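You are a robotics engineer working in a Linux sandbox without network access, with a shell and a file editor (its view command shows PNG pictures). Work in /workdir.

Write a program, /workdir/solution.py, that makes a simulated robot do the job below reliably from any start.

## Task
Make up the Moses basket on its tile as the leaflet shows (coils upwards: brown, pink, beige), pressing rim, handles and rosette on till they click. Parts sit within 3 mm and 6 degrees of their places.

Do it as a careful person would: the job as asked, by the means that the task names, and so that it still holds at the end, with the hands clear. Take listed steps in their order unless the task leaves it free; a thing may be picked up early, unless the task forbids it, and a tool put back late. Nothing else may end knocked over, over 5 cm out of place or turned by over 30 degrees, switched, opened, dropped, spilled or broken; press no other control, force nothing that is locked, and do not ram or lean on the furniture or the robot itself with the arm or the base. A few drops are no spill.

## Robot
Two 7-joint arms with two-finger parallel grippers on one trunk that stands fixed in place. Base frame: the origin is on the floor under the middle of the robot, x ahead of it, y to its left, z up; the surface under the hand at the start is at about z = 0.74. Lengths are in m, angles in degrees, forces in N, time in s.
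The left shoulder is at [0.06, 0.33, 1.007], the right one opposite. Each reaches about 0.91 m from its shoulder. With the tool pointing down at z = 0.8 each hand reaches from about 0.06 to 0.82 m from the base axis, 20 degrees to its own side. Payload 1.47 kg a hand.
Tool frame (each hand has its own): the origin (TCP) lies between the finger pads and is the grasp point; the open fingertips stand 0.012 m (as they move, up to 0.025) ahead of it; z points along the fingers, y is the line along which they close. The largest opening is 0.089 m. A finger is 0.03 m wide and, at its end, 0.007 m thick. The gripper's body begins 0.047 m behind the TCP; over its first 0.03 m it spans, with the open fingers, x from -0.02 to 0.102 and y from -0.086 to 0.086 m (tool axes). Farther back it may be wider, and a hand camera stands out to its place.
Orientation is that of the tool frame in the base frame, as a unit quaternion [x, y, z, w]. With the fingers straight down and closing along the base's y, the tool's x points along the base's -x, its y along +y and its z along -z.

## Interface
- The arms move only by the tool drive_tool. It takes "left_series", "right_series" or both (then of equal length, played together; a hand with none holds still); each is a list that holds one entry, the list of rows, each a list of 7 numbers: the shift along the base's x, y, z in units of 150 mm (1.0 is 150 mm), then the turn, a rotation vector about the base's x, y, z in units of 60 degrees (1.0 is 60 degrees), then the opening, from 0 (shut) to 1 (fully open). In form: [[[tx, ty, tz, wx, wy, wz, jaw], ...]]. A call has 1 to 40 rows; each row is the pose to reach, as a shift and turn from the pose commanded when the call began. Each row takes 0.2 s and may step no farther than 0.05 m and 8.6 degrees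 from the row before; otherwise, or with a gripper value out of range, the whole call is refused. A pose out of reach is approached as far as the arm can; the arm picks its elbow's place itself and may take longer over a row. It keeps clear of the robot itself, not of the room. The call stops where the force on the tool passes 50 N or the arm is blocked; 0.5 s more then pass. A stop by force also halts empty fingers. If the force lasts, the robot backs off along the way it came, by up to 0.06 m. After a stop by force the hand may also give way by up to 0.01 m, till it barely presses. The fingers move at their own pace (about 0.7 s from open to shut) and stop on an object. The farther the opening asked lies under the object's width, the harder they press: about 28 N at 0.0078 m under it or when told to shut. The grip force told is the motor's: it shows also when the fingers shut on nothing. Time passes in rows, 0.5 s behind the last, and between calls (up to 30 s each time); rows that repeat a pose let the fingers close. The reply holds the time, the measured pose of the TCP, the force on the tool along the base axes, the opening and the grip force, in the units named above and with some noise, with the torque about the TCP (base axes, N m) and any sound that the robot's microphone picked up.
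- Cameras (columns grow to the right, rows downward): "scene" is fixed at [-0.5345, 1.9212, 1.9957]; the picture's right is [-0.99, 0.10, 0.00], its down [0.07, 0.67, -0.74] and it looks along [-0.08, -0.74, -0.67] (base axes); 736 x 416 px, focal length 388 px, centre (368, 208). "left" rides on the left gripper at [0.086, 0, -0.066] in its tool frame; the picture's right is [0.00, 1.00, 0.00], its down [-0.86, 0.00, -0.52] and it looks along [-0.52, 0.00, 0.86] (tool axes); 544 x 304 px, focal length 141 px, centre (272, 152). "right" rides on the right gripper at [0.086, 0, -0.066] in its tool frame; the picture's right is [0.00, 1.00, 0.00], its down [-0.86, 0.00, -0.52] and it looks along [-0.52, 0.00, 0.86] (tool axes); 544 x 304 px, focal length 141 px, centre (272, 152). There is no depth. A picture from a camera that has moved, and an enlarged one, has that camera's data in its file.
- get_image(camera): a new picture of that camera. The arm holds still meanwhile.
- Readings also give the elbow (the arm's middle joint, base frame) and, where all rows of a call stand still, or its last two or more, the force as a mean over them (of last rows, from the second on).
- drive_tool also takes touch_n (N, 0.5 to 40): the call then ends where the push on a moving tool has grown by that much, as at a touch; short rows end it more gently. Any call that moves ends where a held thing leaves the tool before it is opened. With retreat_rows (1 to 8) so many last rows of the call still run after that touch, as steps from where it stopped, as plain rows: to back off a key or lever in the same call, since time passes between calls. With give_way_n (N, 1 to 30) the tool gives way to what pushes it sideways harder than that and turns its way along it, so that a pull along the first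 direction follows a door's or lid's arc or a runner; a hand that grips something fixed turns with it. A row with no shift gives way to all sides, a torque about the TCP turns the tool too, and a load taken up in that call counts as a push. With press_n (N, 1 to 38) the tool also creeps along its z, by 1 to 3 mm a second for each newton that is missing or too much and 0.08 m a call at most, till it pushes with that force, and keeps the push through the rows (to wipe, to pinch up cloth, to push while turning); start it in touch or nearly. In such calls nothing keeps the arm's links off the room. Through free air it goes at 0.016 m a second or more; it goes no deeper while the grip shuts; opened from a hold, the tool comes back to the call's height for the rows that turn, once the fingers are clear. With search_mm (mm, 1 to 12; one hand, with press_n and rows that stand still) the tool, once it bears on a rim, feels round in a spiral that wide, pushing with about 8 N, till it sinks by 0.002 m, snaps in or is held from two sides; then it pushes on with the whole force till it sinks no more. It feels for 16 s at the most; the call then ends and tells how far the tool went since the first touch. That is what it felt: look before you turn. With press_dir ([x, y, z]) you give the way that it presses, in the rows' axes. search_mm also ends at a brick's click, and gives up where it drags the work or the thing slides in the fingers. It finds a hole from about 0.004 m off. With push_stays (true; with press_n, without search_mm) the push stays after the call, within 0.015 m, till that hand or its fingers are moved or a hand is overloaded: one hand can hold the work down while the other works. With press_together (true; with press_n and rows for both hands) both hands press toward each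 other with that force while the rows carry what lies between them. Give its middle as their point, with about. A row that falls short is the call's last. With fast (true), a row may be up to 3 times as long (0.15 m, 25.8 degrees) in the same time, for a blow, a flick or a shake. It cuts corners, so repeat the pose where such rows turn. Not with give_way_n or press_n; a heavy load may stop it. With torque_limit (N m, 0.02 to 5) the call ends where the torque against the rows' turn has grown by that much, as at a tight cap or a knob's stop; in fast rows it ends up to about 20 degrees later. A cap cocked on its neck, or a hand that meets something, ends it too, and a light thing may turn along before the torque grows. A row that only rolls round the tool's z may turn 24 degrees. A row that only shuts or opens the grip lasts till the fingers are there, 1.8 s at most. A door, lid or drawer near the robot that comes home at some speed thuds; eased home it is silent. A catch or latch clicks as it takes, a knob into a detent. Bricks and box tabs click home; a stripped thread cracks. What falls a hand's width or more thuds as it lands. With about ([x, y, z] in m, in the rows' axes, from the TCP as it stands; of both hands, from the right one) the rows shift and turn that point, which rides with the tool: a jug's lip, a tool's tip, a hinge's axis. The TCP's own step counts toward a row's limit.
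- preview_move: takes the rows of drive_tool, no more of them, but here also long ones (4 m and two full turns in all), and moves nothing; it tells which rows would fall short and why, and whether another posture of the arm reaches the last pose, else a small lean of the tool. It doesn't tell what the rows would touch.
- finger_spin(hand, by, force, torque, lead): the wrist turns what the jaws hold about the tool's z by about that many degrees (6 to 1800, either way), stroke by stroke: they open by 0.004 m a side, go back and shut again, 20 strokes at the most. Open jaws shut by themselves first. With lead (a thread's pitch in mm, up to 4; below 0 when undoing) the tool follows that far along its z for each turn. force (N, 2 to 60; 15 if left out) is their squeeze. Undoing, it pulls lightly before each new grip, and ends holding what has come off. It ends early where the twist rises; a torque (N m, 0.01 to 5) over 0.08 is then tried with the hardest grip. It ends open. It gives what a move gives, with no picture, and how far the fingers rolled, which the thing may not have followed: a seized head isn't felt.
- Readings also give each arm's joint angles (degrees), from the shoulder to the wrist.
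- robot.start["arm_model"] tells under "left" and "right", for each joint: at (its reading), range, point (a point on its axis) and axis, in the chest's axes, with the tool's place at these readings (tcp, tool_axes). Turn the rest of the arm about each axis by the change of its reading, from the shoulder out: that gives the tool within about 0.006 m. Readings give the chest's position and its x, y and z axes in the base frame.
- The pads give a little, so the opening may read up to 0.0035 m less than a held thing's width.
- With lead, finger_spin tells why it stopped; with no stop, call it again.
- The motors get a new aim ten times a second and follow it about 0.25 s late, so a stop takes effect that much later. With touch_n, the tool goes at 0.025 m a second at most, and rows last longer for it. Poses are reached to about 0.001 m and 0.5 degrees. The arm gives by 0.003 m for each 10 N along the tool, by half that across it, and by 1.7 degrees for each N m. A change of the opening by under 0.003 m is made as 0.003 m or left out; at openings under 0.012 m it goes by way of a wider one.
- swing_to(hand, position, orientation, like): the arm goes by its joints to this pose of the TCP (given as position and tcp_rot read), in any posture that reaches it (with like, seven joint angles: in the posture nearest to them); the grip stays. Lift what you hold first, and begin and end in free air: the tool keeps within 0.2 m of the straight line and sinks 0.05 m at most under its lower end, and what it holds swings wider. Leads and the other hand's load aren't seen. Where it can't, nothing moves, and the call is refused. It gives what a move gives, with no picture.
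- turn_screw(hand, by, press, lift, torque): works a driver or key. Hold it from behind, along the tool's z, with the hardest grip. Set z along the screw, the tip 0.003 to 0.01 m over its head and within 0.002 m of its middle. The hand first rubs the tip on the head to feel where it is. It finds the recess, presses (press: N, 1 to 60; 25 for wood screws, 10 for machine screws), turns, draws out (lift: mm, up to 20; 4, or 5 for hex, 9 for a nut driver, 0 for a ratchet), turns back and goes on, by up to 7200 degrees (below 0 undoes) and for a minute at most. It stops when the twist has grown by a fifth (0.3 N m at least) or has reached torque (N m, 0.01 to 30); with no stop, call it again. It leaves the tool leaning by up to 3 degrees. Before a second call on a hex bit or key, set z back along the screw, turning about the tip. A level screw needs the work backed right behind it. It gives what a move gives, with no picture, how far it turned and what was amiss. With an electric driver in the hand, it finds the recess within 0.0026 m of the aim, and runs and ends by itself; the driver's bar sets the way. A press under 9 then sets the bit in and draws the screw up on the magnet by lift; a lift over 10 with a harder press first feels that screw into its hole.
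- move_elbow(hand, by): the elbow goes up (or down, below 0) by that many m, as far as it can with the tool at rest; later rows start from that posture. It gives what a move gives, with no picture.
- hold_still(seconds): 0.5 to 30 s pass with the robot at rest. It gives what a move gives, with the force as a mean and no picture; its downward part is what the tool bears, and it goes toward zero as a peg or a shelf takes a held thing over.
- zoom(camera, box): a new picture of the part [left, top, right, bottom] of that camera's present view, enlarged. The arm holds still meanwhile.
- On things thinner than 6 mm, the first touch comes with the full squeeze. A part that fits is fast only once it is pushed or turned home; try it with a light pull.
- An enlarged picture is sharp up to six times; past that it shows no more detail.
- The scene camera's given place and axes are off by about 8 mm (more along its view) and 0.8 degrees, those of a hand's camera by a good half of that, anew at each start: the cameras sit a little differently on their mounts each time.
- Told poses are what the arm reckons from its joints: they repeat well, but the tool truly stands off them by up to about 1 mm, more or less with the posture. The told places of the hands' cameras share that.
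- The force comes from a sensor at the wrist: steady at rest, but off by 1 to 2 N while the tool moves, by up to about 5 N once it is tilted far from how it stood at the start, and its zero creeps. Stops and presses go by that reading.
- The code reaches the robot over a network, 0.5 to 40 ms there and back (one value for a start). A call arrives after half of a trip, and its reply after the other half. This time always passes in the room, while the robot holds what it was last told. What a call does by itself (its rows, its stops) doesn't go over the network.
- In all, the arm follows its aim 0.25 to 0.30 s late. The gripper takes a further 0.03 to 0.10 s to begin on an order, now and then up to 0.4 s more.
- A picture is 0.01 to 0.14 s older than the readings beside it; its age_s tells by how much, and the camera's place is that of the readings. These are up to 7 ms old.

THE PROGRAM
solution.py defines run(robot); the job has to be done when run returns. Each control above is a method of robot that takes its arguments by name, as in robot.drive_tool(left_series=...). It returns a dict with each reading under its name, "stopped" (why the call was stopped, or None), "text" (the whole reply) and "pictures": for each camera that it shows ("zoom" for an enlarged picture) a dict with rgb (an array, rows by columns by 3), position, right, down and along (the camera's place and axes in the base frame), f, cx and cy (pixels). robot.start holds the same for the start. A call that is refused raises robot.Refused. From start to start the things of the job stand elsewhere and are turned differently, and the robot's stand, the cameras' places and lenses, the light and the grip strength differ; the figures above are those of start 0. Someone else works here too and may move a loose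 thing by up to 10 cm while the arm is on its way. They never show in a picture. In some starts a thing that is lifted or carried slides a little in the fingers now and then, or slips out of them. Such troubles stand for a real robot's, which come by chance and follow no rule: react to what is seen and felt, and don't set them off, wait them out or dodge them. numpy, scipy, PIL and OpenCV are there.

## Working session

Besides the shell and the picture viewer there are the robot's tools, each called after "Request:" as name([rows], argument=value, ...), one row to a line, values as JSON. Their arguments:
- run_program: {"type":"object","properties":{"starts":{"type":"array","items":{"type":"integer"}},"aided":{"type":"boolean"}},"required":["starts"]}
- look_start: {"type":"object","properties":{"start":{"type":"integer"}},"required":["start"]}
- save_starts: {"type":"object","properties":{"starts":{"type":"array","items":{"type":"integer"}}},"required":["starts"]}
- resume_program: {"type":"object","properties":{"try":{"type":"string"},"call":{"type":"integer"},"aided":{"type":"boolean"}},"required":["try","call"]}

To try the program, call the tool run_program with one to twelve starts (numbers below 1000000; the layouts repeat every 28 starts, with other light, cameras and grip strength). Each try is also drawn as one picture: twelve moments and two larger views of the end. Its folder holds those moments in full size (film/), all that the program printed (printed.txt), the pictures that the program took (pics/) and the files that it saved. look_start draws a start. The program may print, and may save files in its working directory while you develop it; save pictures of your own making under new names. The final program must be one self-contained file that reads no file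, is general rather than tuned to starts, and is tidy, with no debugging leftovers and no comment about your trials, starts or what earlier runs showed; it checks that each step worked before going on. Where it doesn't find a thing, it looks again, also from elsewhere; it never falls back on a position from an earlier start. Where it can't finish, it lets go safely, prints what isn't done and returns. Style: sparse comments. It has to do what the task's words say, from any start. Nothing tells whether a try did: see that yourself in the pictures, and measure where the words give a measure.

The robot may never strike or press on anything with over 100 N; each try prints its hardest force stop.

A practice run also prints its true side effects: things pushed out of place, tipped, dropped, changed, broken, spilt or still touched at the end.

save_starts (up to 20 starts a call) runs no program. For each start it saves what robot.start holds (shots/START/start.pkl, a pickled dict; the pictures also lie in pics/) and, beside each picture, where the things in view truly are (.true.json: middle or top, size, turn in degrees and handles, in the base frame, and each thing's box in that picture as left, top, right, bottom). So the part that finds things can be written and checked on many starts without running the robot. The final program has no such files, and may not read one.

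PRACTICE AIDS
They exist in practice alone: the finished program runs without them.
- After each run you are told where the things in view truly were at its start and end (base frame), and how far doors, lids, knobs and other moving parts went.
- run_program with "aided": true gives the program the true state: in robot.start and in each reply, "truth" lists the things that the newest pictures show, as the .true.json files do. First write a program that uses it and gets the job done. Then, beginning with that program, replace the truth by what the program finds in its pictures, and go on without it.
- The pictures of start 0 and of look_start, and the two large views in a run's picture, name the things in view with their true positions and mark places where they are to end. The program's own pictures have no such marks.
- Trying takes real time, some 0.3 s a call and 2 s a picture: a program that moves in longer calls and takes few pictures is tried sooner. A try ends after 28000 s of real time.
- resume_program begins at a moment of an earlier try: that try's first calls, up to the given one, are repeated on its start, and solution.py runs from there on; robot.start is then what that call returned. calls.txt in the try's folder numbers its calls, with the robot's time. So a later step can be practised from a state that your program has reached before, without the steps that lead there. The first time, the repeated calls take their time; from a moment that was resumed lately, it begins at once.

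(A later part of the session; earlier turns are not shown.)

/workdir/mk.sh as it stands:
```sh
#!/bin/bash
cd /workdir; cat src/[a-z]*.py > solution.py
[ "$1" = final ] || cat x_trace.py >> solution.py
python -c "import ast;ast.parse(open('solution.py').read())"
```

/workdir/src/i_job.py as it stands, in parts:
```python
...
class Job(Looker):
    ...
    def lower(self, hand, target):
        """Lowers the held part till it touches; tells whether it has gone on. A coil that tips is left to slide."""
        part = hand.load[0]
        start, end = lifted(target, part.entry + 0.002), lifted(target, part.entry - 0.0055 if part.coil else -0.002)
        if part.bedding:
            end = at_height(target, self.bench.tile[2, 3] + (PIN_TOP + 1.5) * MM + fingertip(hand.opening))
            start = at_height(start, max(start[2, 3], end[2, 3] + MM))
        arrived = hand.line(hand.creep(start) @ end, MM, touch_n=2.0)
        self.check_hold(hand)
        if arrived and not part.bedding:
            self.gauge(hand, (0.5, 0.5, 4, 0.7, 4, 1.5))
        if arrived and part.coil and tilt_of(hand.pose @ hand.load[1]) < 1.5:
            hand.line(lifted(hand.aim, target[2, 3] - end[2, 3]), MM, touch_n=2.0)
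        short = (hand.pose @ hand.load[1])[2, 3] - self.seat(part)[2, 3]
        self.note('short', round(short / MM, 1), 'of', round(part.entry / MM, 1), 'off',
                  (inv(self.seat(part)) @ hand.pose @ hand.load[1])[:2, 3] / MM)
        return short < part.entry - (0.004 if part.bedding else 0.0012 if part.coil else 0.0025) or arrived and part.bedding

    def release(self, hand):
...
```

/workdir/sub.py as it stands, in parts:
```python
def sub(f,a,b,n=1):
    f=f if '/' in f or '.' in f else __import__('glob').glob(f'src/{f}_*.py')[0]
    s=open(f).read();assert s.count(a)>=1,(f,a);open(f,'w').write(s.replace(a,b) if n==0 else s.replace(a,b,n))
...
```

```bash
cd /workdir && cat src/h_plan.py src/g_grips.py
```

```text
# ---------------------------------------------------------------- what is where, and what is free

def touches(tool, boxes, points):
    local = apply(inv(tool), points)
    local = local[(np.abs(local) < 0.12).all(1)]
    return any(((local > low) & (local < high)).all(1).any() for low, high in boxes)


def corners_of(tool, boxes):
    return apply(tool, np.vstack([box_corners(*box) for box in boxes]))


class Scene:
    """The parts and the bench as last seen, and the moves that they leave room for."""

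    def __init__(self, hands):
        self.hands, self.parts = hands, kit()
        self.bench, self.failed = None, []

    def bodies(self, but=None):
        """Shapes and poses of the parts that lie about or are built in."""
        held = [hand.load[0] for hand in self.hands if hand.load]
        return [(p.shape, p.pose) for p in self.parts if p.pose is not None and p is not but and p not in held]

    def built(self):
        return [(part.shape, part.pose) for part in self.parts if part.placed]

    def things(self, but=None):
        return np.vstack([apply(pose, shape.cloud[::7]) for shape, pose in self.bodies(but)] + [self.bench.pins()])

    def clearance(self, tool, opening):
        """How high the gripper is above the bench."""
        corners = corners_of(tool, gripper_boxes(opening, opening))
        return (corners[:, 2] - self.bench.height(corners)).min()

    def fits(self, tool, shut, wide, things, room=3 * MM, under=0.4 * MM):
        """Whether the gripper has room there, beside things and above the bench."""
        boxes, grow = gripper_boxes(shut, wide, under, True), min(room, 2.5 * MM)
        corners = corners_of(tool, boxes)
        return ((corners[:, 2] > self.bench.height(corners, grow)).all()
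                and self.bench.before_leaflet(corners).min() > 6 * MM
                and not touches(tool, boxes, self.bench.edges(grow))
                and not touches(tool, gripper_boxes(shut, wide, room, True), things))

    def view_above(self, hand, tool):
        return next((lifted(tool, rise) for rise in (0.09, 0.06, 0.04) if hand.reaches(lifted(tool, rise))), None)

    def can_grip(self, hand, tool, grip, things, room=3 * MM, under=0.4 * MM):
        return (not any(gap(tool, T)[0] < 0.003 and gap(tool, T)[1] < 8 for T in self.failed)
                and self.fits(tool, grip.width, grip.wide, things, room, under)
                and hand.reaches(tool) and self.view_above(hand, tool) is not None)

    def seat(self, part):
        """Where a part goes; one that has yet to click stands a little proud."""
        lining = self.parts[0]
        seat = (lining.pose if lining.placed and part is not lining else self.bench.tile) @ part.seat
        return lifted(seat, PROUD) if part.click and not part.clicked else seat

    def off_seat(self, part, pose=None):
        """A part's pose relative to its seat, about its middle."""
        seat, middle = self.seat(part), shift(*part.shape.middle)
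        return inv(seat @ middle) @ part.nearest(part.pose if pose is None else pose, seat) @ middle

    def fitters(self, part):
        tool = self.seat(part) @ fitting_grips(part)[0].tool
        return [hand for hand in self.hands if hand.reaches(tool, lifted(tool, 0.07))]

    def takers(self, part):
        """Hands and grips that lead to the seat, a handle's by way of the other hand."""
        fitters = self.fitters(part)
        ways = [(hand, grip) for hand in fitters for grip in fitting_grips(part)]
        if part.shape is HANDLE:
            ways += [(hand, PASSING_GRIP) for hand in self.hands[::-1] if set(fitters) - {hand}]
        return ways

    def direct(self, part, pose, takers, things, room=3 * MM):
        """A hand, a pose of the part and a grip with which it can be taken from there and fitted."""
        for (hand, grip), T in itertools.product(takers, part.alike(pose)):
            tool = T @ grip.tool
            if tool[2, 2] < -0.75 and self.can_grip(hand, tool, grip, things, room):
                return hand, T, grip
        return None

    def free_spots(self, part, near, things):
        """Flat places with room round them, as (x, y), the handiest first."""
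        reach = part.shape.radius + 0.025
        xy = np.mgrid[0.36:0.74:0.02, -0.44:0.45:0.02].reshape(2, -1).T
        ring_ = reach * np.exp(1j * np.linspace(0, 2 * np.pi, 24))[:, None].view(float)
        ground = self.bench.height(np.pad(xy[:, None] + ring_, ((0, 0), (0, 0), (0, 1))))
        on_board = np.abs(ground - self.bench.board[2, 3]).max(1) < MM
        on_table = np.abs(ground - self.bench.table).max(1) < MM
        good = (on_board | on_table) & self.bench.holds(xy) & (cKDTree(things[:, :2]).query(xy)[0] > reach)
        pale = part.colour in ('white', 'beige')
        cost = (np.linalg.norm(xy - near, axis=1) + 0.7 * np.linalg.norm(xy - self.bench.tile[:2, 3], axis=1)
                + (0.6 if pale else 0.1) * on_table)
        return xy[good][np.argsort(cost[good])]

    def better_place(self, hand, part, held, grip, things, anywhere=False):
        """Where a hand can lay down a part, held like that, so that it can be fitted from there."""
        takers = self.takers(part)
        stances = [T for lying in (part.lying, np.eye(4))[:1 + (part.shape is HANDLE)] for T in part.alike(lying)]
        stances = [T for T in stances if (T @ inv(held))[2, 2] < -0.5][:1]
        if not stances or (stances[0] @ inv(held))[2, 0] < -0.56:
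            return None
        fingers = corners_of(stances[0] @ inv(held), gripper_boxes(grip.width, grip.width + 0.008))
        if fingers[:, 2].min() < apply(stances[0], part.shape.points)[:, 2].min() - 2 * MM:
            return None
        spots = self.free_spots(part, hand.pose[:2, 3] if hand.load else part.pose[:2, 3], things)
        for xy in spots[np.linalg.norm(spots - hand.chain.shoulder[:2], axis=1) < 0.8][:150]:
            if not (anywhere or any(np.linalg.norm(xy - h.chain.shoulder[:2]) < 0.68 for h, _ in takers)):
                continue
            now = hand.pose if hand.load else part.pose @ inv(held)
            poses = [self.bench.rest(part, xy, yaw, stances[0]) for yaw in range(0, 360, 30)]
            for T in sorted(poses, key=lambda T: gap(T @ inv(held), now)[1]):
                tool = T @ inv(held)
                if (hand.reaches(tool, lifted(tool, 0.06))
                        and self.fits(tool, grip.width, grip.width + 0.008, things, under=-2 * MM)
                        and (anywhere or all(self.direct(part, level(*xy + off, 0, yaw) @ shift(*-xy) @ T, takers, things)
                                             for off, yaw in ((0.008, 15), (-0.008, -15), (0, 0))))):
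                    return T
        return None

    def plan(self, part):
        """How to take a part: hand, the part's pose, grip, and whether it can be fitted in that grip."""
        things, takers, own = self.things(part), self.takers(part), apply(part.pose, part.shape.cloud[::3])
        hands = sorted(self.hands, key=lambda hand: np.linalg.norm(part.pose[:3, 3] - hand.chain.shoulder))

        def possible(grips, room):
            for grip, hand in itertools.product(grips, hands):
                tool = part.pose @ grip.tool
                if (self.can_grip(hand, tool, grip, things, room)
                        and not touches(tool, gripper_boxes(grip.wide, grip.wide, 0.7 * MM), own)):
                    yield hand, grip

        grips = list(loose_grips(part))
        for room in (3 * MM, 1.5 * MM, 0.3 * MM)[:2 if part.shape is HANDLE else 3]:
            way = self.direct(part, part.pose, takers, things, room)
            if way:
                return *way, True
            for hand, grip in possible(grips, room):
                if self.better_place(hand, part, inv(grip.tool), grip, things) is not None:
                    return hand, part.pose, grip, False
        grips.sort(key=lambda grip: round(righting(part, inv(grip.tool), grip.width)[0] / 10))
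        return next(((hand, part.pose, grip, False) for hand, grip in possible(grips, 1.5 * MM)), None)

    def stroke(self, starts, motion, things, room=MM):
        """A hand and the first of some poses from which its shut fingers can make a motion."""
        for tool, hand in itertools.product(starts, self.hands):
            path = [tool] + between(tool, motion @ tool, 0.005)
            if (all(self.fits(T, 0, 0, things, room) for T in path)
                    and hand.reaches(tool, path[-1], lifted(tool, 0.06))):
                return hand, tool
        return None

    def room_round(self, points, things):
        """How far some points are, seen from above, from things and from edges that rise above their ground."""
        edges = self.bench.edges(0)
        walls = np.vstack([things, edges[edges[:, 2] > self.bench.height(points, -3 * MM).min() + MM]])
        return cKDTree(points[:, :2]).query(walls[:, :2])[0].min()

    def plan_push(self, part):
        """How to push a part that cannot be gripped to where it has more room: hand, tool pose and motion."""
        things, points, middle = self.things(part), apply(part.pose, part.shape.cloud[::5]), part.middle()
        near, ways = cKDTree(things), []
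        least = min(near.query(points)[0].min(), 3 * MM) - MM
        for yaw, length in itertools.product(range(0, 360, 15), (0.045, 0.03, 0.015)):
            frame = level(*middle[:2], 0, yaw)
            way, local = length * frame[:3, 0], apply(inv(frame), points)
            path = np.vstack([points + share * way for share in np.linspace(0.1, 1, 10)])
            if (self.bench.height(path) < path[:, 2] + 2 * MM).all() and near.query(path)[0].min() > least:
                gain = (min(self.room_round(points + way, things), 0.035) - 0.1 * length
                        - 0.2 * max(np.linalg.norm(middle + way - self.bench.tile[:3, 3]), 0.15))
                for aside in np.arange(-0.02, 0.021, 0.002):
                    met = local[np.abs(local[:, 1] - aside) < 0.016]
                    if (np.abs(local[:, 1] - aside) < 0.011).any():
                        behind = apply(frame, (met[:, 0].min() - 0.012, aside, 0))
                        behind[2] = max(met[:, 2].min(), self.bench.height(behind[None])[0]) + MM
                        ways.append((gain - 0.4 * abs(aside), behind, yaw, shift(*way * (1 + 0.005 / length))))
        for _, behind, yaw, motion in sorted(ways, key=lambda way: -way[0]):
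            found = self.stroke([fingers_at(behind, yaw + about) for about in (90, -90)], motion, things, 1.5 * MM)
            if found and behind[2] < points[:, 2].max() - 4 * MM:
                return *found, motion
        return None

    def route(self, hand, target):
        """Poses that take a hand up, across and down to a target, no higher than need be."""
        start, things = hand.aim, self.things()
        spin = hand.spin_to(target)
        if spin is None:
            return None
        middle = (start[:3, 3] + target[:3, 3]) / 2 - hand.chain.shoulder
        via = hand.chain.shoulder + middle * min(1.0, 0.52 / np.linalg.norm(middle[:2]))
        lowest = min(start[2, 3], target[2, 3])
        for rise in (0.0, 0.015, 0.03, 0.05, 0.075, 0.1, 0.14, 0.2):
            A, B = (at_height(T, max(T[2, 3], lowest + rise)) for T in (start, target))
            C, D = (shift(*(np.r_[via[:2], max(A[2, 3], B[2, 3])] - T[:3, 3])) @ T for T in (A, B))
            for turning in (spin, spin - 360 * np.sign(spin)):
                for across in (between(A, B, 0.035, turning),
                               between(A, C, 0.035) + between(C, D, spin=turning) + between(D, B, 0.035)):
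                    if self.passable(hand, [A] + across, things):
                        return between(start, A) + across + between(B, target, 0.03)
        return None

    def passable(self, hand, poses, things):
        tree = cKDTree(things) if hand.load else None
        shut, wide = sorted((hand.opening, hand.opening if hand.load else hand.asked))
        for A, B in zip(poses, poses[1:]):
            for T in between(A, B, 0.012):
                if not self.fits(T, shut, wide, things, 5 * MM, 4 * MM):
                    return False
                if hand.load:
                    points = apply(T @ hand.load[1], hand.load[0].shape.cloud[::9])
                    if ((points[:, 2] - self.bench.height(points)).min() < 4 * MM
                            or tree.query(points, distance_upper_bound=4 * MM)[0].min() < 1):
                        return False
        roll = hand.joints[6]
        for T in poses:
            q = hand.chain.solve(T, margin=2.0)
            if q is None or abs(q[6] - roll) > 2.0:
                return False
            roll = q[6]
        return True


# ---------------------------------------------------------------- grips

class Grip:
    """The tool's pose in a part's frame, the part's width there and the opening to come in with.

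    Built in a frame, in mm: the pads meet at x and their lowest corner is at the height tips.
    """

    def __init__(self, x, tips, width, pitch=0.0, spare=12.0, frame=turn('z', 180)):
        self.width, self.wide, self.pitch = width * MM, min((width + spare) * MM, WIDEST), pitch
        slope, depth = np.tan(np.radians(abs(pitch))) + 1e-9, max(-tips, 3.0)
        ahead = (min(30 / np.hypot(1, slope), (depth - 1.2 * np.hypot(1, slope)) / slope) - depth * slope) / 2
        side = 1 if pitch >= 0 else -1
        self.tool = (frame @ shift((x - side * ahead) * MM, 0, tips * MM) @ down(0, pitch)
                     @ shift(-side * 0.015, 0, -fingertip(self.width)))


def fitting_grips(part):
    """Upright grips, the camera at the foot end, that leave the fingers clear of the basket."""
    shape = part.shape
    width, top = 2 * shape.high[1] / MM, shape.high[2] / MM
    if shape is ROSETTE:
        return [Grip(0, 2.0, 12)]
    if shape is HANDLE:
        return [Grip(0, 10.8, 3.6, spare=10)]
    if shape is HOOD:
        return [Grip(2, 1.9, width)]
    if shape is LINING:
        return [Grip(0, 18.0, 44, spare=16)]
    if part.bedding:
        return [Grip(0, top - 6.0, width)]
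    return [Grip(0, 1.5, width), Grip(0, 3.0, width, spare=7)]


PASSING_GRIP = Grip(-7, -3.0, 28.2, spare=8, frame=turn('y', -90) @ turn('x', 90))


def pinches(part):
    """Where else a part can be pinched, the surest places first: (point, closing direction, width) in mm."""
    shape = part.shape
    length, width, top = 2 * shape.high[0] / MM, 2 * shape.high[1] / MM, shape.high[2] / MM
    along, across = np.eye(3)[:2]
    if shape is HANDLE:
        flat = np.cross(UP, part.pose[2, :3]) + 0.1 * across * (abs(part.pose[2, 2]) > 0.9)
        return [[((0, 0, 4.5), along, 28.2)], [((0, 0, 20), across, 3.6)],
                [((x, 0, 4.5), flat / np.linalg.norm(flat), 8.2) for x in (10, -10)]]
    if shape is ROSETTE:
        ways = [turn('z', yaw)[:3, 0] for yaw in range(0, 180, 10)]
        steepness = [abs(part.pose[2, :3] @ way) for way in ways]
        return [[((0, 0, 5.5), way, 12) for way, steep in zip(ways, steepness) if steep < min(steepness) + 0.1]]
    if shape is HOOD:
        return [[((0, 0, 4.5), across, width)],
                [((0, -2 * side, 9.5), turn('x', 8 * side)[:3, 1], 51.0) for side in (1, -1)]]
    if part.bedding:
        return [[((0, 0, top / 2), across, width)], [((0, 0, top / 2), along, length)]]
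    a, b, z, width = (42.5, 20.5, 33, 44) if shape is LINING else (
        (length / 2 + 44.8) / 2, (width / 2 + 22.8) / 2, 4.0, width)
    wall = []
    for t in np.radians(np.arange(0, 360, 30)):
        c, s = np.cos(t), np.sin(t)
        r = (abs(c) ** 2.4 + abs(s) ** 2.4) ** (-1 / 2.4)
        normal = np.array([np.sign(c) * abs(c) ** 1.4 / a, np.sign(s) * abs(s) ** 1.4 / b, 0])
        wall.append(((a * r * c, b * r * s, z), normal / np.linalg.norm(normal), width / 2 - 19))
    return [[((0, 0, z), across, width)], wall]


def loose_grips(part):
    """Any grip that will do to move a part from where it lies, the simplest first."""
    depths = {LINING: (9.0,), HANDLE: (3.6,), HOOD: (3.4, 2.6), ROSETTE: (4.6, 3.0)}.get(
        part.shape, (5.5, 3.5, 2.0) if part.bedding else (3.0, 1.5))
    for group, aside in itertools.product(pinches(part), (0, 7, -7, 3, -3, 11, -11)):
        for pitch in (0, -12, 12, -22, 22, -32, 30, -42, -55)[:1 if group[0][2] in (8.2, 28.2) else 3 if aside else None]:
            for (point, closing, width), flip in itertools.product(group, (1, -1)):
                y = flip * part.pose[:3, :3] @ closing
                if abs(y[2]) < 0.55:
                    x = np.cross(y, UP) / np.linalg.norm(y[:2])
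                    frame = shift(*apply(part.pose, np.array(point) * MM))
                    frame[:3, :3] = np.c_[x, y, np.cross(x, y)]
                    for depth, spare in itertools.product(depths, (4.0,) if width == 8.2 else (12.0, 6.0)):
                        yield Grip(aside, -depth, width, pitch, spare, inv(part.pose) @ frame)


def righting(part, held, width):
    """How badly a held part would tip and fall if set down at the tool's best pitch, and that pitch."""
    lying = apply(held, part.shape.points)

    def fault(pitch):
        tool = down(0, pitch)
        fall = (lying @ tool[2, :3]).min() + 0.015 * abs(tool[2, 0]) - fingertip(width) * tool[2, 2]
        return part.askew(tool @ held) + 8 * max(fall / MM - 1, 0)

    return min((fault(pitch), pitch) for pitch in range(-65, 31, 5))


def fingers_at(point, yaw, pitch=0.0):
    """Tool pose with the shut fingertips at a point: their middle, or if they lean their lower edge."""
    return shift(*point) @ down(yaw, pitch) @ shift(-0.015 * np.sign(pitch), 0, -fingertip(0))
```

```bash
cd /workdir && cat src/a_head.py src/f_hand.py; cat t_chk.py; cat /tmp/a.py; cat x_drop.py
```

```text
"""Makes up the Moses basket on its tile, finding every part with the hand cameras."""
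import copy
import itertools

import cv2
import numpy as np
from scipy import ndimage
from scipy.spatial import cKDTree
from scipy.spatial.transform import Rotation

MM = 0.001
UP = np.array([0.0, 0.0, 1.0])
inv = np.linalg.inv


class Trouble(Exception):
    """A step did not work out."""


# ---------------------------------------------------------------- poses (4x4)

def shift(x=0.0, y=0.0, z=0.0):
    T = np.eye(4)
    T[:3, 3] = x, y, z
    return T


def turn(axis, degrees):
    T = np.eye(4)
    T[:3, :3] = Rotation.from_euler(axis, degrees, degrees=True).as_matrix()
    return T


def twist(v):
    T = shift(*v[:3])
    T[:3, :3] = Rotation.from_rotvec(v[3:6]).as_matrix()
    return T


def apply(T, points):
    return np.asarray(points) @ T[:3, :3].T + T[:3, 3]


def rotvec(R):
    return Rotation.from_matrix(R[:3, :3]).as_rotvec()


def gap(A, B):
    """Distance in m and angle in degrees between two poses."""
    return np.linalg.norm(A[:3, 3] - B[:3, 3]), np.degrees(np.linalg.norm(rotvec(inv(A) @ B)))


def yaw_of(T):
    return np.degrees(np.arctan2(T[1, 0], T[0, 0]))


def tilt_of(T):
    return np.degrees(np.arccos(np.clip(T[2, 2], -1, 1)))


def wrap(degrees, period=360.0):
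    return (degrees + period / 2) % period - period / 2


def lifted(T, dz):
    return shift(z=dz) @ T


def at_height(T, z):
    return lifted(T, z - T[2, 3])


def level(x, y, z, yaw=0.0):
    return shift(x, y, z) @ turn('z', yaw)


def down(yaw=0.0, pitch=0.0):
    """Tool pointing down, its camera looking towards yaw; pitch leans the fingers that way."""
    return turn('z', yaw) @ turn('y', 180 - pitch)


# ---------------------------------------------------------------- one arm

GIVE = 0.7 * MM


def between(A, B, step=0.045, spin=0.0):
    """Poses from A to B in steps that a row allows, turning by spin degrees about the vertical on the way."""
    rest = rotvec(turn('z', -spin) @ B @ inv(A))
    way = B[:3, 3] - A[:3, 3]
    count = max(1, int(np.ceil(max(np.linalg.norm(way) / step,
                                   (abs(spin) + np.degrees(np.linalg.norm(rest))) / 8.0))))
    poses = []
    for s in np.arange(1, count + 1) / count:
        T = turn('z', s * spin) @ twist(np.r_[0, 0, 0, s * rest]) @ A
        T[:3, 3] = A[:3, 3] + s * way
        poses.append(T)
    return poses


def camera_view(point, yaw, pitch, distance, aside=0.0):
    """Tool pose whose camera sees a point from this distance, aside degrees towards the fingers."""
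    tool = down(yaw, pitch)
    ray = tool @ MOUNT @ turn('x', -aside)
    return shift(*(np.asarray(point) - ray[:3, 3] - distance * ray[:3, 2])) @ tool


class Hand:
    """aim is the pose last commanded, pose the one last read; load is a held part and its pose in the tool.

    fix is how the camera is off its mount, bias how this arm's reckoning is off the other's.
    """

    def __init__(self, robot, side):
        self.robot, self.side = robot, side
        self.outward = 1 if side == 'left' else -1
        self.chain = Chain(robot.start['arm_model'][side], np.array(robot.start['chest position']))
        self.home = shift(0.3, 0.035 + 0.415 * self.outward, 1.08) @ down(180)
        self.fix, self.bias, self.cast = np.eye(4), np.zeros(3), np.zeros(3)
        self.asked, self.snapped = WIDEST, False
        self.load = self.grip = self.first_hold = None
        self.read(robot.start)
        self.aim = self.pose

    def read(self, reply):
        self.pose = shift(*(reply[self.side + '_position'] + self.bias))
        self.pose[:3, :3] = Rotation.from_quat(reply[self.side + '_tcp_rot']).as_matrix()
        self.opening = reply[self.side + '_opening']
        self.squeeze = reply[self.side + '_grasp_force']
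        self.force = np.array(reply[self.side + '_contact_force'])
        self.joints = np.radians(reply[self.side + '_joint angles'])
        self.snapped |= any(word in reply.get('text', '') for word in ('snap', 'click'))
        self.reply = reply

    def reaches(self, *poses):
        return all(T[1, 3] * self.outward > 0.1 - 0.55 * T[0, 3] and self.chain.solve(T) is not None
                   for T in poses)

    def drive(self, poses, settle=2, **options):
        """Plays poses as rows; tells whether the hand got to the last one."""
        poses = list(poses) + list(poses[-1:]) * settle
        while poses:
            rows = []
            for T in poses[:40]:
                way, spin = T[:3, 3] - self.aim[:3, 3], np.degrees(rotvec(T @ inv(self.aim)))
                if np.linalg.norm(spin) > 165:
                    break
                rows.append([*(way / 0.15).tolist(), *(spin / 60).tolist(), float(self.asked / WIDEST)])
            self.read(self.robot.drive_tool(**{self.side + '_series': [rows]}, **options))
            self.aim, poses = poses[len(rows) - 1], poses[len(rows):]
            distance, angle = gap(self.aim, self.pose)
            if (self.reply['stopped'] or 'out of reach' in self.reply['text'] or angle > 5
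                    or distance > 0.015 + GIVE * np.linalg.norm(self.force)):
                self.aim = self.pose
                return False
        return True

    def line(self, target, step=0.045, **options):
        return self.drive(between(self.aim, target, step), **options)

    def raised(self, pose, height):
        """A pose lifted to some height at least, and drawn in as far as the arm needs."""
        pose = at_height(pose, max(pose[2, 3], height))
        inwards = (self.chain.shoulder - pose[:3, 3]) * (1, 1, 0)
        poses = (shift(*share * inwards) @ pose for share in np.arange(0, 0.3, 0.02))
        return next((T for T in poses if self.chain.solve(T, margin=4.0) is not None), pose)

    def rise(self, height):
        clear = self.raised(self.aim, min(height, self.aim[2, 3] + 0.04))
        self.drive(between(self.aim, clear) + between(clear, self.raised(clear, height)))

    def creep(self, target, step=0.002):
        """Goes down to a pose, taking up on the way what the arm stands off sideways; gives that share."""
        self.line(lifted(target, 0.003), step)
        self.line(shift(*(target - self.pose)[:2, 3] * 0.7) @ target, step)
        return shift(*(self.aim - target)[:2, 3])

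    def press(self):
        """Pushes straight down from a touch till something snaps. The arm bends outwards, which is taken up."""
        start, touch = self.aim, self.pose
        outwards = (start[:3, 3] - self.chain.shoulder) * (1, 1, 0)
        slant = UP + 0.33 * outwards / np.linalg.norm(outwards)
        for _ in range(20):
            step = 0.25 * MM * self.force * (1, 1, 0) - 2 * MM * slant
            if self.snapped or not self.line(shift(*step) @ self.aim, MM, settle=3) or self.force[2] > 41:
                break
            slid = self.pose[:3, 3] - touch[:3, 3]
            if np.linalg.norm(slid[:2]) > 0.003 or slid[2] < -0.008:
                break
        self.line(at_height(start, self.pose[2, 3]), 0.004, settle=3)

    def rest(self, seconds=0.5):
        self.read(self.robot.hold_still(seconds=seconds))

    def spin_to(self, target):
        """The turn about the vertical that takes the wrist to a pose without meeting its end stop."""
        q = self.chain.solve(target, margin=3.0)
        if q is None:
            return None
        bearing = [np.arctan2(*(T[:3, 3] - self.chain.shoulder)[1::-1]) for T in (self.aim, target)]
        needed = np.degrees(bearing[1] - bearing[0] - self.chain.roll_sense * (q[6] - self.joints[6]))
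        R = target @ inv(self.aim)
        return needed + wrap(np.degrees(np.arctan2(R[1, 0] - R[0, 1], R[0, 0] + R[1, 1])) - needed)

    def swing(self, target):
        """Goes by the joints into the elbow-up posture; for use in free air."""
        q = self.chain.solve(target, margin=3.0)
        if q is None:
            return False
        try:
            self.read(self.robot.swing_to(
                hand=self.side, position=(target[:3, 3] - self.bias).tolist(), like=np.degrees(q).tolist(),
                orientation=Rotation.from_matrix(target[:3, :3]).as_quat().tolist()))
        except self.robot.Refused:
            return False
        arrived = gap(target, self.pose)[0] < 0.003 and not self.reply['stopped']
        self.aim = target if arrived else self.pose
        return arrived

    def jaws(self, opening):
        self.asked = float(np.clip(opening, 0.0, WIDEST))
        self.drive([self.aim], settle=1)

    def look(self, point, span):
        """An enlarged picture that shows about span m round a point."""
        local = apply(inv(self.pose @ MOUNT @ self.fix), point)
        whole = self.robot.start['pictures'][self.side]
        size = np.array(whole['rgb'].shape[1::-1])
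        half = size / 2 / np.clip(size[1] * local[2] / (whole['f'] * span), 1.0, 6.0)
        middle = np.array([whole['cx'], whole['cy']]) + whole['f'] * local[:2] / max(local[2], 0.01)
        middle = np.clip(middle, half, size - half)
        reply = self.robot.zoom(camera=self.side, box=np.r_[middle - half, middle + half].tolist())
        picture = Picture(reply['pictures']['zoom'], self.fix, self.bias, self.opening, self.cast)
        self.cast = picture.cast
        return picture


from x_run import *
class R: pass
def restore(run,call=None):
    d=pickle.load(open('runs/%s/dbg.pkl'%run.replace('_','_start'),'rb'));st=pickle.loads(d['checks'][call or max(d['checks'])])
    r=R();r.start=dict(st['start'],pictures={s:dict(rgb=np.zeros((304,544,3)),f=140.6,cx=272,cy=152) for s in('left','right')})
    j=Job(r);j.bench=Bench(*st['bench'])
    for p,x in zip(j.parts,st['parts']):p.__dict__.update(x)
    by={p.name:p for p in j.parts}
    for h,x in zip(j.hands,st['hands']):
        h.__dict__.update(x);h.load=None
    return j,by
def what(j,p,n=4):
    o=[]
    for k in range(n):
        t=time.time();w=j.plan(p)
        if w:o.append('%s pitch %d width %.0f ready %s right %.0f (%.0fs)'%(w[0].side,w[2].pitch,w[2].width*1000,w[3],righting(p,inv(w[2].tool),w[2].width)[0],time.time()-t));break
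        t=time.time();w=j.plan_push(p);o.append('push %s (%.0fs)'%(w and (w[2][:2,3]*1000).round(),time.time()-t))
        if not w:break
        p.pose=w[2]@p.pose;p.pose=lifted(p.pose,j.bench.sunk(p,p.pose))
    return o
def why(j,p):
    from collections import Counter
    things=j.things(p);own=apply(p.pose,p.shape.cloud[::3]);c=Counter()
    for g in loose_grips(p):
        tool=p.pose@g.tool;boxes=gripper_boxes(g.width,g.wide,.4*MM,True);co=corners_of(tool,boxes)
        w=[n for n,bad in (('floor',not (co[:,2]>j.bench.height(co,1.5*MM)).all()),('leaflet',j.bench.before_leaflet(co).min()<=6*MM),('edges',touches(tool,boxes,j.bench.edges(1.5*MM))),('things',touches(tool,gripper_boxes(g.width,g.wide,1.5*MM,True),things)),('reach',not any(h.reaches(tool) and j.view_above(h,tool) is not None for h in j.hands)),('own',touches(tool,gripper_boxes(g.wide,g.wide,.7*MM),own))) if bad]
        c[(round(g.width*1000),*w)]+=1
    return sorted(c.items())
import sys;sys.path.insert(0,'/workdir')
from t_chk import *
for run,calls in(('033_24',(583,664,691)),('033_6',(887,))):
  for c in calls:
    d=pickle.load(open('runs/%s/dbg.pkl'%run.replace('_','_start'),'rb'));h=[h for h in d['hunts'] if h['pics'] and h['pics'][-1]<=c and h['part']=='second handle']
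    j,K=restore(run,max(k for k in d['checks'] if k<=c));p=K['second handle']
    if h:p.pose=h[-1]['found']
    print(run,c,(p.middle()*1000).round(1),'low',apply(p.pose,p.shape.points)[:,2].min()*1000,'table',j.bench.table*1000,why(j,p))

# ---- fault injection for practice: lets some parts fall on the way
_go=Job.go
def _go2(s,hand,target):
    if 'drops' not in _S:
        rng=np.random.default_rng(int(abs(np.sum(_S['start']['right_position']))*1e5)+SEED);names=[p.name for p in s.parts]
        _S['drops']={n:rng.uniform(.1,1.0) for n in ('hood',names[9+rng.integers(2)],'rosette',names[rng.integers(8)])};_S['rng']=rng
        log('DROPS',_S['drops'])
    if hand.load and hand.load[0].name in _S['drops'] and not(hand.grip is PASSING_GRIP and _S['rng'].random()<.6):
        path=s.route(hand,target)
        if path and len(path)>3:
            part,held=hand.load;k=int(np.clip(len(path)*_S['drops'].pop(part.name),1,len(path)-1))
            hand.drive(path[:k],settle=0);hand.asked=min(hand.opening+.008,WIDEST);hand.drive(path[k:k+2],settle=3)
            log('  NOTE DROP',part.name,_p(hand.pose@held));s.check_hold(hand)
    return _go(s,hand,target)
Job.go=_go2
SEED=0
```

```bash
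cd /workdir && cat sub.py && python - <<'E'
from sub import *
sub('i','''        return short < part.entry - (0.004 if part.bedding else 0.0012 if part.coil else 0.0025) or arrived and part.bedding
''','''        return part.coil or short < part.entry - (0.004 if part.bedding else 0.0025) or arrived and part.bedding
''')
E
./mk.sh && python lint.py; timeout 500 python /tmp/a.py 2>&1 | grep -v "fit[0-9]" | cut -c1-600; grep -n "short" runs/03[13]_start*/log.txt | grep -v "of 0\.\|fit" | awk '{print $1,$4,$5,$6,$7}' | head -5
```

```text
def sub(f,a,b,n=1):
    f=f if '/' in f or '.' in f else __import__('glob').glob(f'src/{f}_*.py')[0]
    s=open(f).read();assert s.count(a)>=1,(f,a);open(f,'w').write(s.replace(a,b) if n==0 else s.replace(a,b,n))
def cut(f,a,b,new):
    """replace from a up to (not including) b"""
    f=f if '/' in f or '.' in f else __import__('glob').glob(f'src/{f}_*.py')[0]
    s=open(f).read();i=s.index(a);j=s.index(b,i+1) if b else len(s);open(f,'w').write(s[:i]+new+s[j:])
unused r in oval
unused tangent in find_edges
unused lines in find_edges
unused own in find_edges
unused T in errors
unused s in edges
unused t in pearl
unused to_camera in known_scene
unused only in calibrate
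unused flat in pinches
unused held in bodies
unused tool in fitters
unused others in spots
unused edge in lift
unused point in tamp
undefined RESUME in _resume
undefined experiment in _resume
never used __getattr__
033_24 583 [ 477.8 -492.   751.4] low 741.0866318128902 table 740.965426063182 [((8,), 10), ((8, 'floor', 'edges', 'own'), 14), ((8, 'own'), 4), ((28, 'floor'), 28)]
033_24 664 [ 436.2 -475.9  743.5] low 739.9218409366442 table 740.965426063182 [((8, 'floor', 'own'), 28), ((28, 'floor'), 28)]
033_24 691 [ 411.1 -472.2  743.6] low 740.0760462979155 table 740.965426063182 [((8, 'floor', 'own'), 28), ((28, 'floor'), 28)]
033_6 887 [374.8  10.  743.1] low 739.5431718922829 table 740.1526122453869 [((8, 'floor', 'own'), 14), ((8, 'own'), 14), ((28, 'floor'), 28)]
runs/031_start0/log.txt:275: 3.3 of 5.0 off
runs/031_start0/log.txt:285: -0.4 of 5.0 off
runs/031_start0/log.txt:323: 32.0 of 34.6 off
runs/031_start0/log.txt:367: 23.7 of 25.6 off
runs/031_start0/log.txt:412: 16.1 of 16.6 off
```

```bash
cd /workdir && cat src/e_parts.py | sed -n 1,260p
```

```text
# ---------------------------------------------------------------- the kit, as on the leaflet

class Part:
    """seat: its place on the tile (x points to the foot end); period: the turn that leaves it alike;
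    lying: how it lies when loose; entry: how far above its seat it meets the pins or the lining."""

    def __init__(self, name, shape, colour, seat, period=180, lying=np.eye(4), click=False):
        self.name, self.shape, self.colour, self.period, self.click = name, shape, colour, period, click
        self.seat = shift(*np.array(seat) * MM) @ (lying if shape is HOOD else np.eye(4))
        self.lying, self.about = lying, turn('z', period)
        self.bedding = name in ('mattress', 'quilt', 'pillow')
        self.coil = name.endswith('coil')
        guide = 5.0 if shape is LINING else LINING_TOP if seat[2] < RIM_TOP else PIN_TOP
        self.entry = (guide - seat[2]) * MM - click * PROUD
        pins = [at for at in RIM_PINS if np.hypot(*(np.subtract(at, seat[:2]) * (1, shape is not HOOD))) < 11]
        self.pins = Shape(*[pin(at, 7.2) for at in pins]) if seat[2] == RIM_TOP else None
        self.pose, self.lost, self.placed, self.clicked = None, True, False, False

    def alike(self, pose):
        return [pose @ turn('z', yaw) for yaw in range(0, 360, self.period)]

    def nearest(self, pose, to):
        return min(self.alike(pose), key=lambda T: gap(T, to)[1])

    def middle(self, pose=None):
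        return apply(self.pose if pose is None else pose, self.shape.middle)

    def askew(self, pose):
        """By how many degrees a pose is tipped from the way the part lies."""
        return min(tilt_of(T @ self.lying.T) for T in (pose, pose @ self.about))


LINING_TOP, RIM_TOP, PIN_TOP = 39.5, 39.6, 45.6
PROUD = 1.3 * MM
RIM_PINS = [(x, side * y) for x, y in ((-27.0, 23.4), (-10.0, 26.05), (10.0, 26.05)) for side in (1, -1)]
RIM_PINS.append((49.3, 0.0))

TILE = Shape(slab(75, 55, 10, 'marble'), *[pin((x, 0), 0, 2.0, 5.0, 1.2, 1.5, 'brass') for x in (-22, 22)])
BOARD = Shape(slab(390, 160, 9, 'green'), *[pin((x, -110), 0) for x in (-300, -280, 280, 300)])
LINING = Shape(oval([(0, 0, 0), (46.4, 24.3, 0), (47.4, 25.3, 1), (47.4, 25.3, 4.5), (46.4, 24.3, 5.5),
                     (44, 22, 5.5), (44, 22, 21), (44, 22, 37), (42.6, 20.6, 39.3), (41.2, 19.2, 39.3),
                     (41, 19, 21), (41, 19, 5), (0, 0, 5)], 'brown', 2.4))
RIM = Shape(ring(53.07, 29.66, 44.8, 22.8, 7.2, 2.4, 0.3, 'brown'), *[pin(at, 7.2) for at in RIM_PINS])
HOOD = Shape(bead((0, 23.4)), bead((0, -23.4)), canopy(24.1, 7.8, 24.8, 24.5, 0.95, -17.7))
HANDLE = Shape(bead((10, 0)), bead((-10, 0)), arch(9.85, 9.0, 14.63, 25.78, 1.79))
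ROSETTE = Shape(turned([(0, 0), (4.7, 0), (6.1, 1.7), (6.1, 7.5), (6.5, 8.5), (6.5, 9.5), (4, 11), (0, 11.5)], 'blue'))


def coil(a, b, colour):
    return Shape(ring(a, b, 44.8, 22.8, 8.1, 2.4, 0.3, colour))


def kit():
    return [
        Part('lining', LINING, 'brown', (0, 0, 0)),
        Part('brown coil', coil(48.87, 26.81, 'brown'), 'brown', (0, 0, 4.9)),
        Part('pink coil', coil(50.2, 27.72, 'pink'), 'pink', (0, 0, 13.9)),
        Part('beige coil', coil(51.36, 28.53, 'beige'), 'beige', (0, 0, 22.9)),
        Part('rim', RIM, 'brown', (0, 0, 32.4), 360, click=True),
        Part('mattress', Shape(cushion(40, 18, 18.6, 2.44, 2.2, 'white')), 'white', (0, 0, 5)),
        Part('quilt', Shape(cushion(22.85, 16.38, 8.7, 3.68, 2, 'gingham')), 'gingham', (9.3, 0, 23.6)),
        Part('pillow', Shape(cushion(7.92, 12.3, 10, 3.9, 2.5, 'white')), 'white', (-27.7, 0, 23.6)),
        Part('hood', HOOD, 'ribbed', (-27.4, 0, RIM_TOP), 360, turn('y', -4.3)),
        Part('first handle', HANDLE, 'twine', (0, 26.05, RIM_TOP), 180, turn('x', 98), True),
        Part('second handle', HANDLE, 'twine', (0, -26.05, RIM_TOP), 180, turn('x', 98), True),
        Part('rosette', ROSETTE, 'blue', (49.1, 0, RIM_TOP), 30, click=True)]


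class Bench:
    """The table, the board and the tile that the parts lie on."""

    def __init__(self, board, tile=None):
        self.board, self.tile = board, tile
        self.table = board[2, 3] + BOARD.low[2]

    def slabs(self):
        return [(shape, pose) for shape, pose in ((BOARD, self.board), (TILE, self.tile)) if pose is not None]

    def height(self, points, grow=0.0):
        z = np.full(points.shape[:-1], self.table)
        for shape, pose in self.slabs():
            z[(np.abs(apply(inv(pose), points)[..., :2]) < shape.high[:2] + grow).all(-1)] = pose[2, 3]
        return z

    def edges(self, grow):
        """Points along the upper edges of the board and the tile."""
        s = np.linspace(0, 1, 200)[:, None, None]
        rounds = [apply(pose, shape.points[2:16:4] + grow * np.sign(shape.points[2:16:4]))
                  for shape, pose in self.slabs()]
        return np.vstack([(c + s * (np.roll(c, 1, 0) - c)).reshape(-1, 3) for c in rounds])

    def sunk(self, part, pose):
        points = apply(pose, part.shape.points)
        return (self.height(points, -3 * MM) - points[:, 2]).max()

    def pins(self):
        return np.vstack([apply(pose, shape.points[16:]) for shape, pose in self.slabs()])

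    def before_leaflet(self, points):
        """How far points are in front of the leaflet, which leans back behind the board."""
        local = apply(inv(self.board), points)
        return BOARD.high[1] + 0.012 + 0.6 * np.maximum(local[..., 2], 0) - local[..., 1]

    def holds(self, xy):
        """Which places are on or near the board, where parts may lie."""
        local = apply(inv(self.board), np.c_[xy, np.zeros(len(xy))])
        return (np.abs(local[:, 0]) < BOARD.high[0] + 0.15) & (np.abs(local[:, 1] + 0.12) < BOARD.high[1] + 0.12)

    def rest(self, part, xy, yaw, lying=None):
        """How a part lies with its middle there: flat, or leaning on an edge."""
        T = turn('z', yaw) @ (part.lying if lying is None else lying) @ shift(*-part.shape.middle)
        points, at = apply(T, part.shape.points[::1 + len(part.shape.points) // 300]), np.r_[xy, 0.0]
        leans = np.eye(3)[None]
        if np.ptp(self.height(points + at)) > 0:
            ways = np.radians(yaw_of(self.board) + np.arange(0, 360, 22.5))
            axes = np.c_[np.cos(ways), np.sin(ways), 0 * ways]
            leans = Rotation.from_rotvec(np.outer(np.radians(np.arange(0, 42, 2.0)), axes).reshape(-1, 3)).as_matrix()
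        points = points @ leans.transpose(0, 2, 1) + at
        heights = (self.height(points) - points[..., 2]).max(1)
        best = np.argmin(heights)
        pose = shift(*xy, heights[best])
        pose[:3, :3] = leans[best]
        return pose @ T

    def settle(self, part, pose):
        """The pose nearest to this one in which the part lies flat, or None if it could not lie flat there."""
        pose = min(part.alike(pose), key=lambda T: tilt_of(T @ inv(part.lying)))
        flat = self.rest(part, part.middle(pose)[:2], yaw_of(pose @ inv(part.lying)))
        distance, angle = gap(flat @ shift(*part.shape.middle), pose @ shift(*part.shape.middle))
        return flat if tilt_of(flat @ inv(part.lying)) < 0.1 and distance < 0.004 and angle < 10 else None


# ---------------------------------------------------------------- finding parts by colour and silhouette

UNSEEN = (0.25, 0.4)
WARM, PINK = {'brown', 'beige', 'wood', 'bead'}, {'pink', 'gingham'}
LOOKS_LIKE = dict(brown=WARM, beige=WARM, twine=WARM, pink=PINK, gingham=PINK, ribbed=WARM | PINK)


def ramp(values, low, high):
    return np.clip((values - low) / (high - low), 0, 1)


def evidence(picture, colour):
    """How much each pixel looks like a colour, and how little like the ground round such a part."""
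    shade = tone(cv2.GaussianBlur(picture.rgb, (0, 0), 1.0), 1.0) - picture.cast
    light, red, blue = np.moveaxis(shade, -1, 0)
    pink = ramp(red + 0.55 * blue, 0.07, 0.15)
    green = ramp(-red, 0.02, 0.11)
    warmth = red - blue + 0.3 * (np.log(140) - light)
    warm = ramp(warmth, 0.22, 0.38) * (1 - pink) * (1 - green)
    like = {'green': green * ramp(-blue, 0.03, 0.09),
            'blue': ramp(blue - red, 0.04, 0.14) * ramp(blue, -0.08, -0.02),
            'pink': ramp(red + 0.55 * blue, 0.1, 0.3),
            'gingham': pink,
            'ribbed': np.minimum(pink + 0.8 * warm, 1),
            'white': (1 - green) * (1 - pink) * (1 - ramp(warmth, 0.3, 0.45)),
            'beige': warm * (1 - 0.5 * ramp(warmth, 0.6, 0.8)),
            'brown': warm * ramp(warmth, 0.25, 0.6),
            'twine': warm}[colour]
    both = np.stack([like, 1 - green if colour == 'white' else like], -1)
    return np.where(picture.finger_mask()[..., None], UNSEEN, both).astype(np.float32)


def tinted(picture, part, bench):
    """For a white part: the picture with the tile and the table painted green, but for what stands out on them.

    The mattress stands out by its stripes, the pillow by being lighter than what is round it.
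    """
    if part.colour != 'white' or not part.bedding:
        return picture
    if part.name in picture.tints:
        return picture.tints[part.name]
    eye = picture.camera[:3, 3]
    pixels = np.moveaxis(np.indices(picture.size[::-1])[::-1], 0, -1)
    rays = np.dstack([(pixels - picture.centre) / picture.f, np.ones(pixels.shape[:2])]) @ picture.camera[:3, :3].T
    off_board = False
    for _, slab_ in bench.slabs():
        ranges = (eye[2] - slab_[2, 3]) / np.maximum(-rays[..., 2:], 0.1)
        off_board |= np.abs(bench.height(eye + ranges * rays) - bench.board[2, 3]) > MM
    scale = picture.f * MM / np.median(ranges)
    pale = evidence(picture, 'white')[..., 0]
    core = cv2.erode((pale > 0.8).astype(np.float32), np.ones((3, 3)))
    light = tone(cv2.GaussianBlur(picture.rgb, (0, 0), 0.5 * scale), 1.0)[..., 0]

    def mean(values, mm):
        return cv2.GaussianBlur(values * core, (0, 0), mm * scale) / (cv2.GaussianBlur(core, (0, 0), mm * scale) + 1e-3)

    if part.name == 'pillow':
        cue = ramp(mean(light, 1.0) - mean(light, 10), 0.03, 0.1)
        cue = cv2.dilate(cue, cv2.getStructuringElement(cv2.MORPH_ELLIPSE, (2 * int(scale + 0.5) + 1,) * 2))
    else:
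        cue = ramp(np.sqrt(mean((light - mean(light, 1.7)) ** 2, 2.2)), 0.04, 0.06)
    share = (off_board * pale * (1 - cue))[..., None]
    green = np.exp(np.log(100) + np.array([-0.19 + picture.cast[1], 0, -0.17 + picture.cast[2]])) - 8
    painted = picture.tints[part.name] = copy.copy(picture)
    painted.rgb = (picture.rgb * (1 - share) + green * share).astype(np.float32)
    return painted


def on_plane(picture, points, z):
    """Where the rays to some points meet a level plane."""
    eye = picture.camera[:3, 3]
    return eye[:2] + (points[:, :2] - eye[:2]) * (eye[2] - z) / (eye[2] - points[:, 2:])


def plan_view(picture, image, centre, half, z, cell):
    """Evidence as maps of a level plane, indexed [x, y], and the place of their first cell."""
    x, y = (c + cell * np.arange(-int(h / cell), int(h / cell) + 1) for c, h in zip(centre, half))
    uv = picture.project(np.stack(np.broadcast_arrays(x[:, None], y[None], z), -1))
    maps = np.where(picture.inside(uv)[..., None], picture.sample(uv, image), UNSEEN)
    return maps.astype(np.float32), np.array([x[0], y[0]])


def stencil(xy, cell):
    """Weights for a silhouette and, negative, for a band round it, and the place of their first cell."""
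    corner = xy.min(0) - 6 * cell
    cells = np.round((xy - corner) / cell).astype(int)
    inside = np.zeros(cells.max(0) + 7, np.uint8)
    inside[cells[:, 0], cells[:, 1]] = 1
    away = cv2.distanceTransform(1 - inside, cv2.DIST_L2, 3) * cell
    band = (away > 1.1 * MM) & (away < 5 * MM)
    return np.stack([inside / inside.sum(), band / -band.sum()], -1).astype(np.float32), corner


def spot(part, picture, bench, count=3):
    """The likeliest poses of a part in a picture, as (score, pose), best first."""
    image, shape = evidence(tinted(picture, part, bench), part.colour), part.shape
    z = bench.board[2, 3] + np.ptp(apply(part.lying, shape.points)[:, 2]) / 2
    low, high = picture.ground(z)
    cell = (2 if shape.radius > 0.03 else 1.5) * MM
    maps, corner = plan_view(picture, image, (low + high) / 2, (high - low) / 2 + shape.radius + 0.015, z, cell)
    yaws = np.arange(0, {HANDLE: 360, RIM: 180, ROSETTE: 1}.get(shape, part.period), 15)
    best = np.zeros(maps.shape[:2], np.float32)
    for yaw in yaws:
        weights, start = stencil(apply(turn('z', yaw) @ part.lying, shape.cloud - shape.middle)[:, :2], cell)
        scores = cv2.matchTemplate(maps, weights, cv2.TM_CCORR)
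        i, j = np.round(-start / cell).astype(int)
        window = best[i:i + scores.shape[0], j:j + scores.shape[1]]
        np.maximum(window, scores, out=window)
    peaks = np.argwhere((best == ndimage.maximum_filter(best, int(0.8 * shape.radius / cell))) & (best > 0.2))
    peaks = corner + cell * peaks[np.argsort(-best[peaks[:, 0], peaks[:, 1]])]
    found = []
    for xy in peaks[bench.holds(peaks)][:count]:
        maps, first = plan_view(picture, image, xy, (shape.radius + 0.07,) * 2, z, MM)

        def slide(xy, yaw, reach):
            weights, start = stencil(on_plane(picture, apply(bench.rest(part, xy, yaw), shape.cloud), z), MM)
            low = np.round((start - first) / MM).astype(int) - reach
            high = low + weights.shape[:2] + 2 * reach
            if min(low) < 0 or (high > maps.shape[:2]).any():
                return 0.0, xy, yaw
            scores = cv2.matchTemplate(maps[low[0]:high[0], low[1]:high[1]], weights, cv2.TM_CCORR)
            _, score, _, at = cv2.minMaxLoc(scores)
            return score, xy + first + (low + at[::-1]) * MM - start, yaw

        score, at, yaw = max((slide(xy, yaw, 14) for yaw in yaws), key=lambda r: r[0])
        for step in (6, 2):
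            score, at, yaw = max((slide(at, yaw + d, 5) for d in (0, -step, step)), key=lambda r: r[0])
        found.append((score, bench.rest(part, at, yaw)))
```

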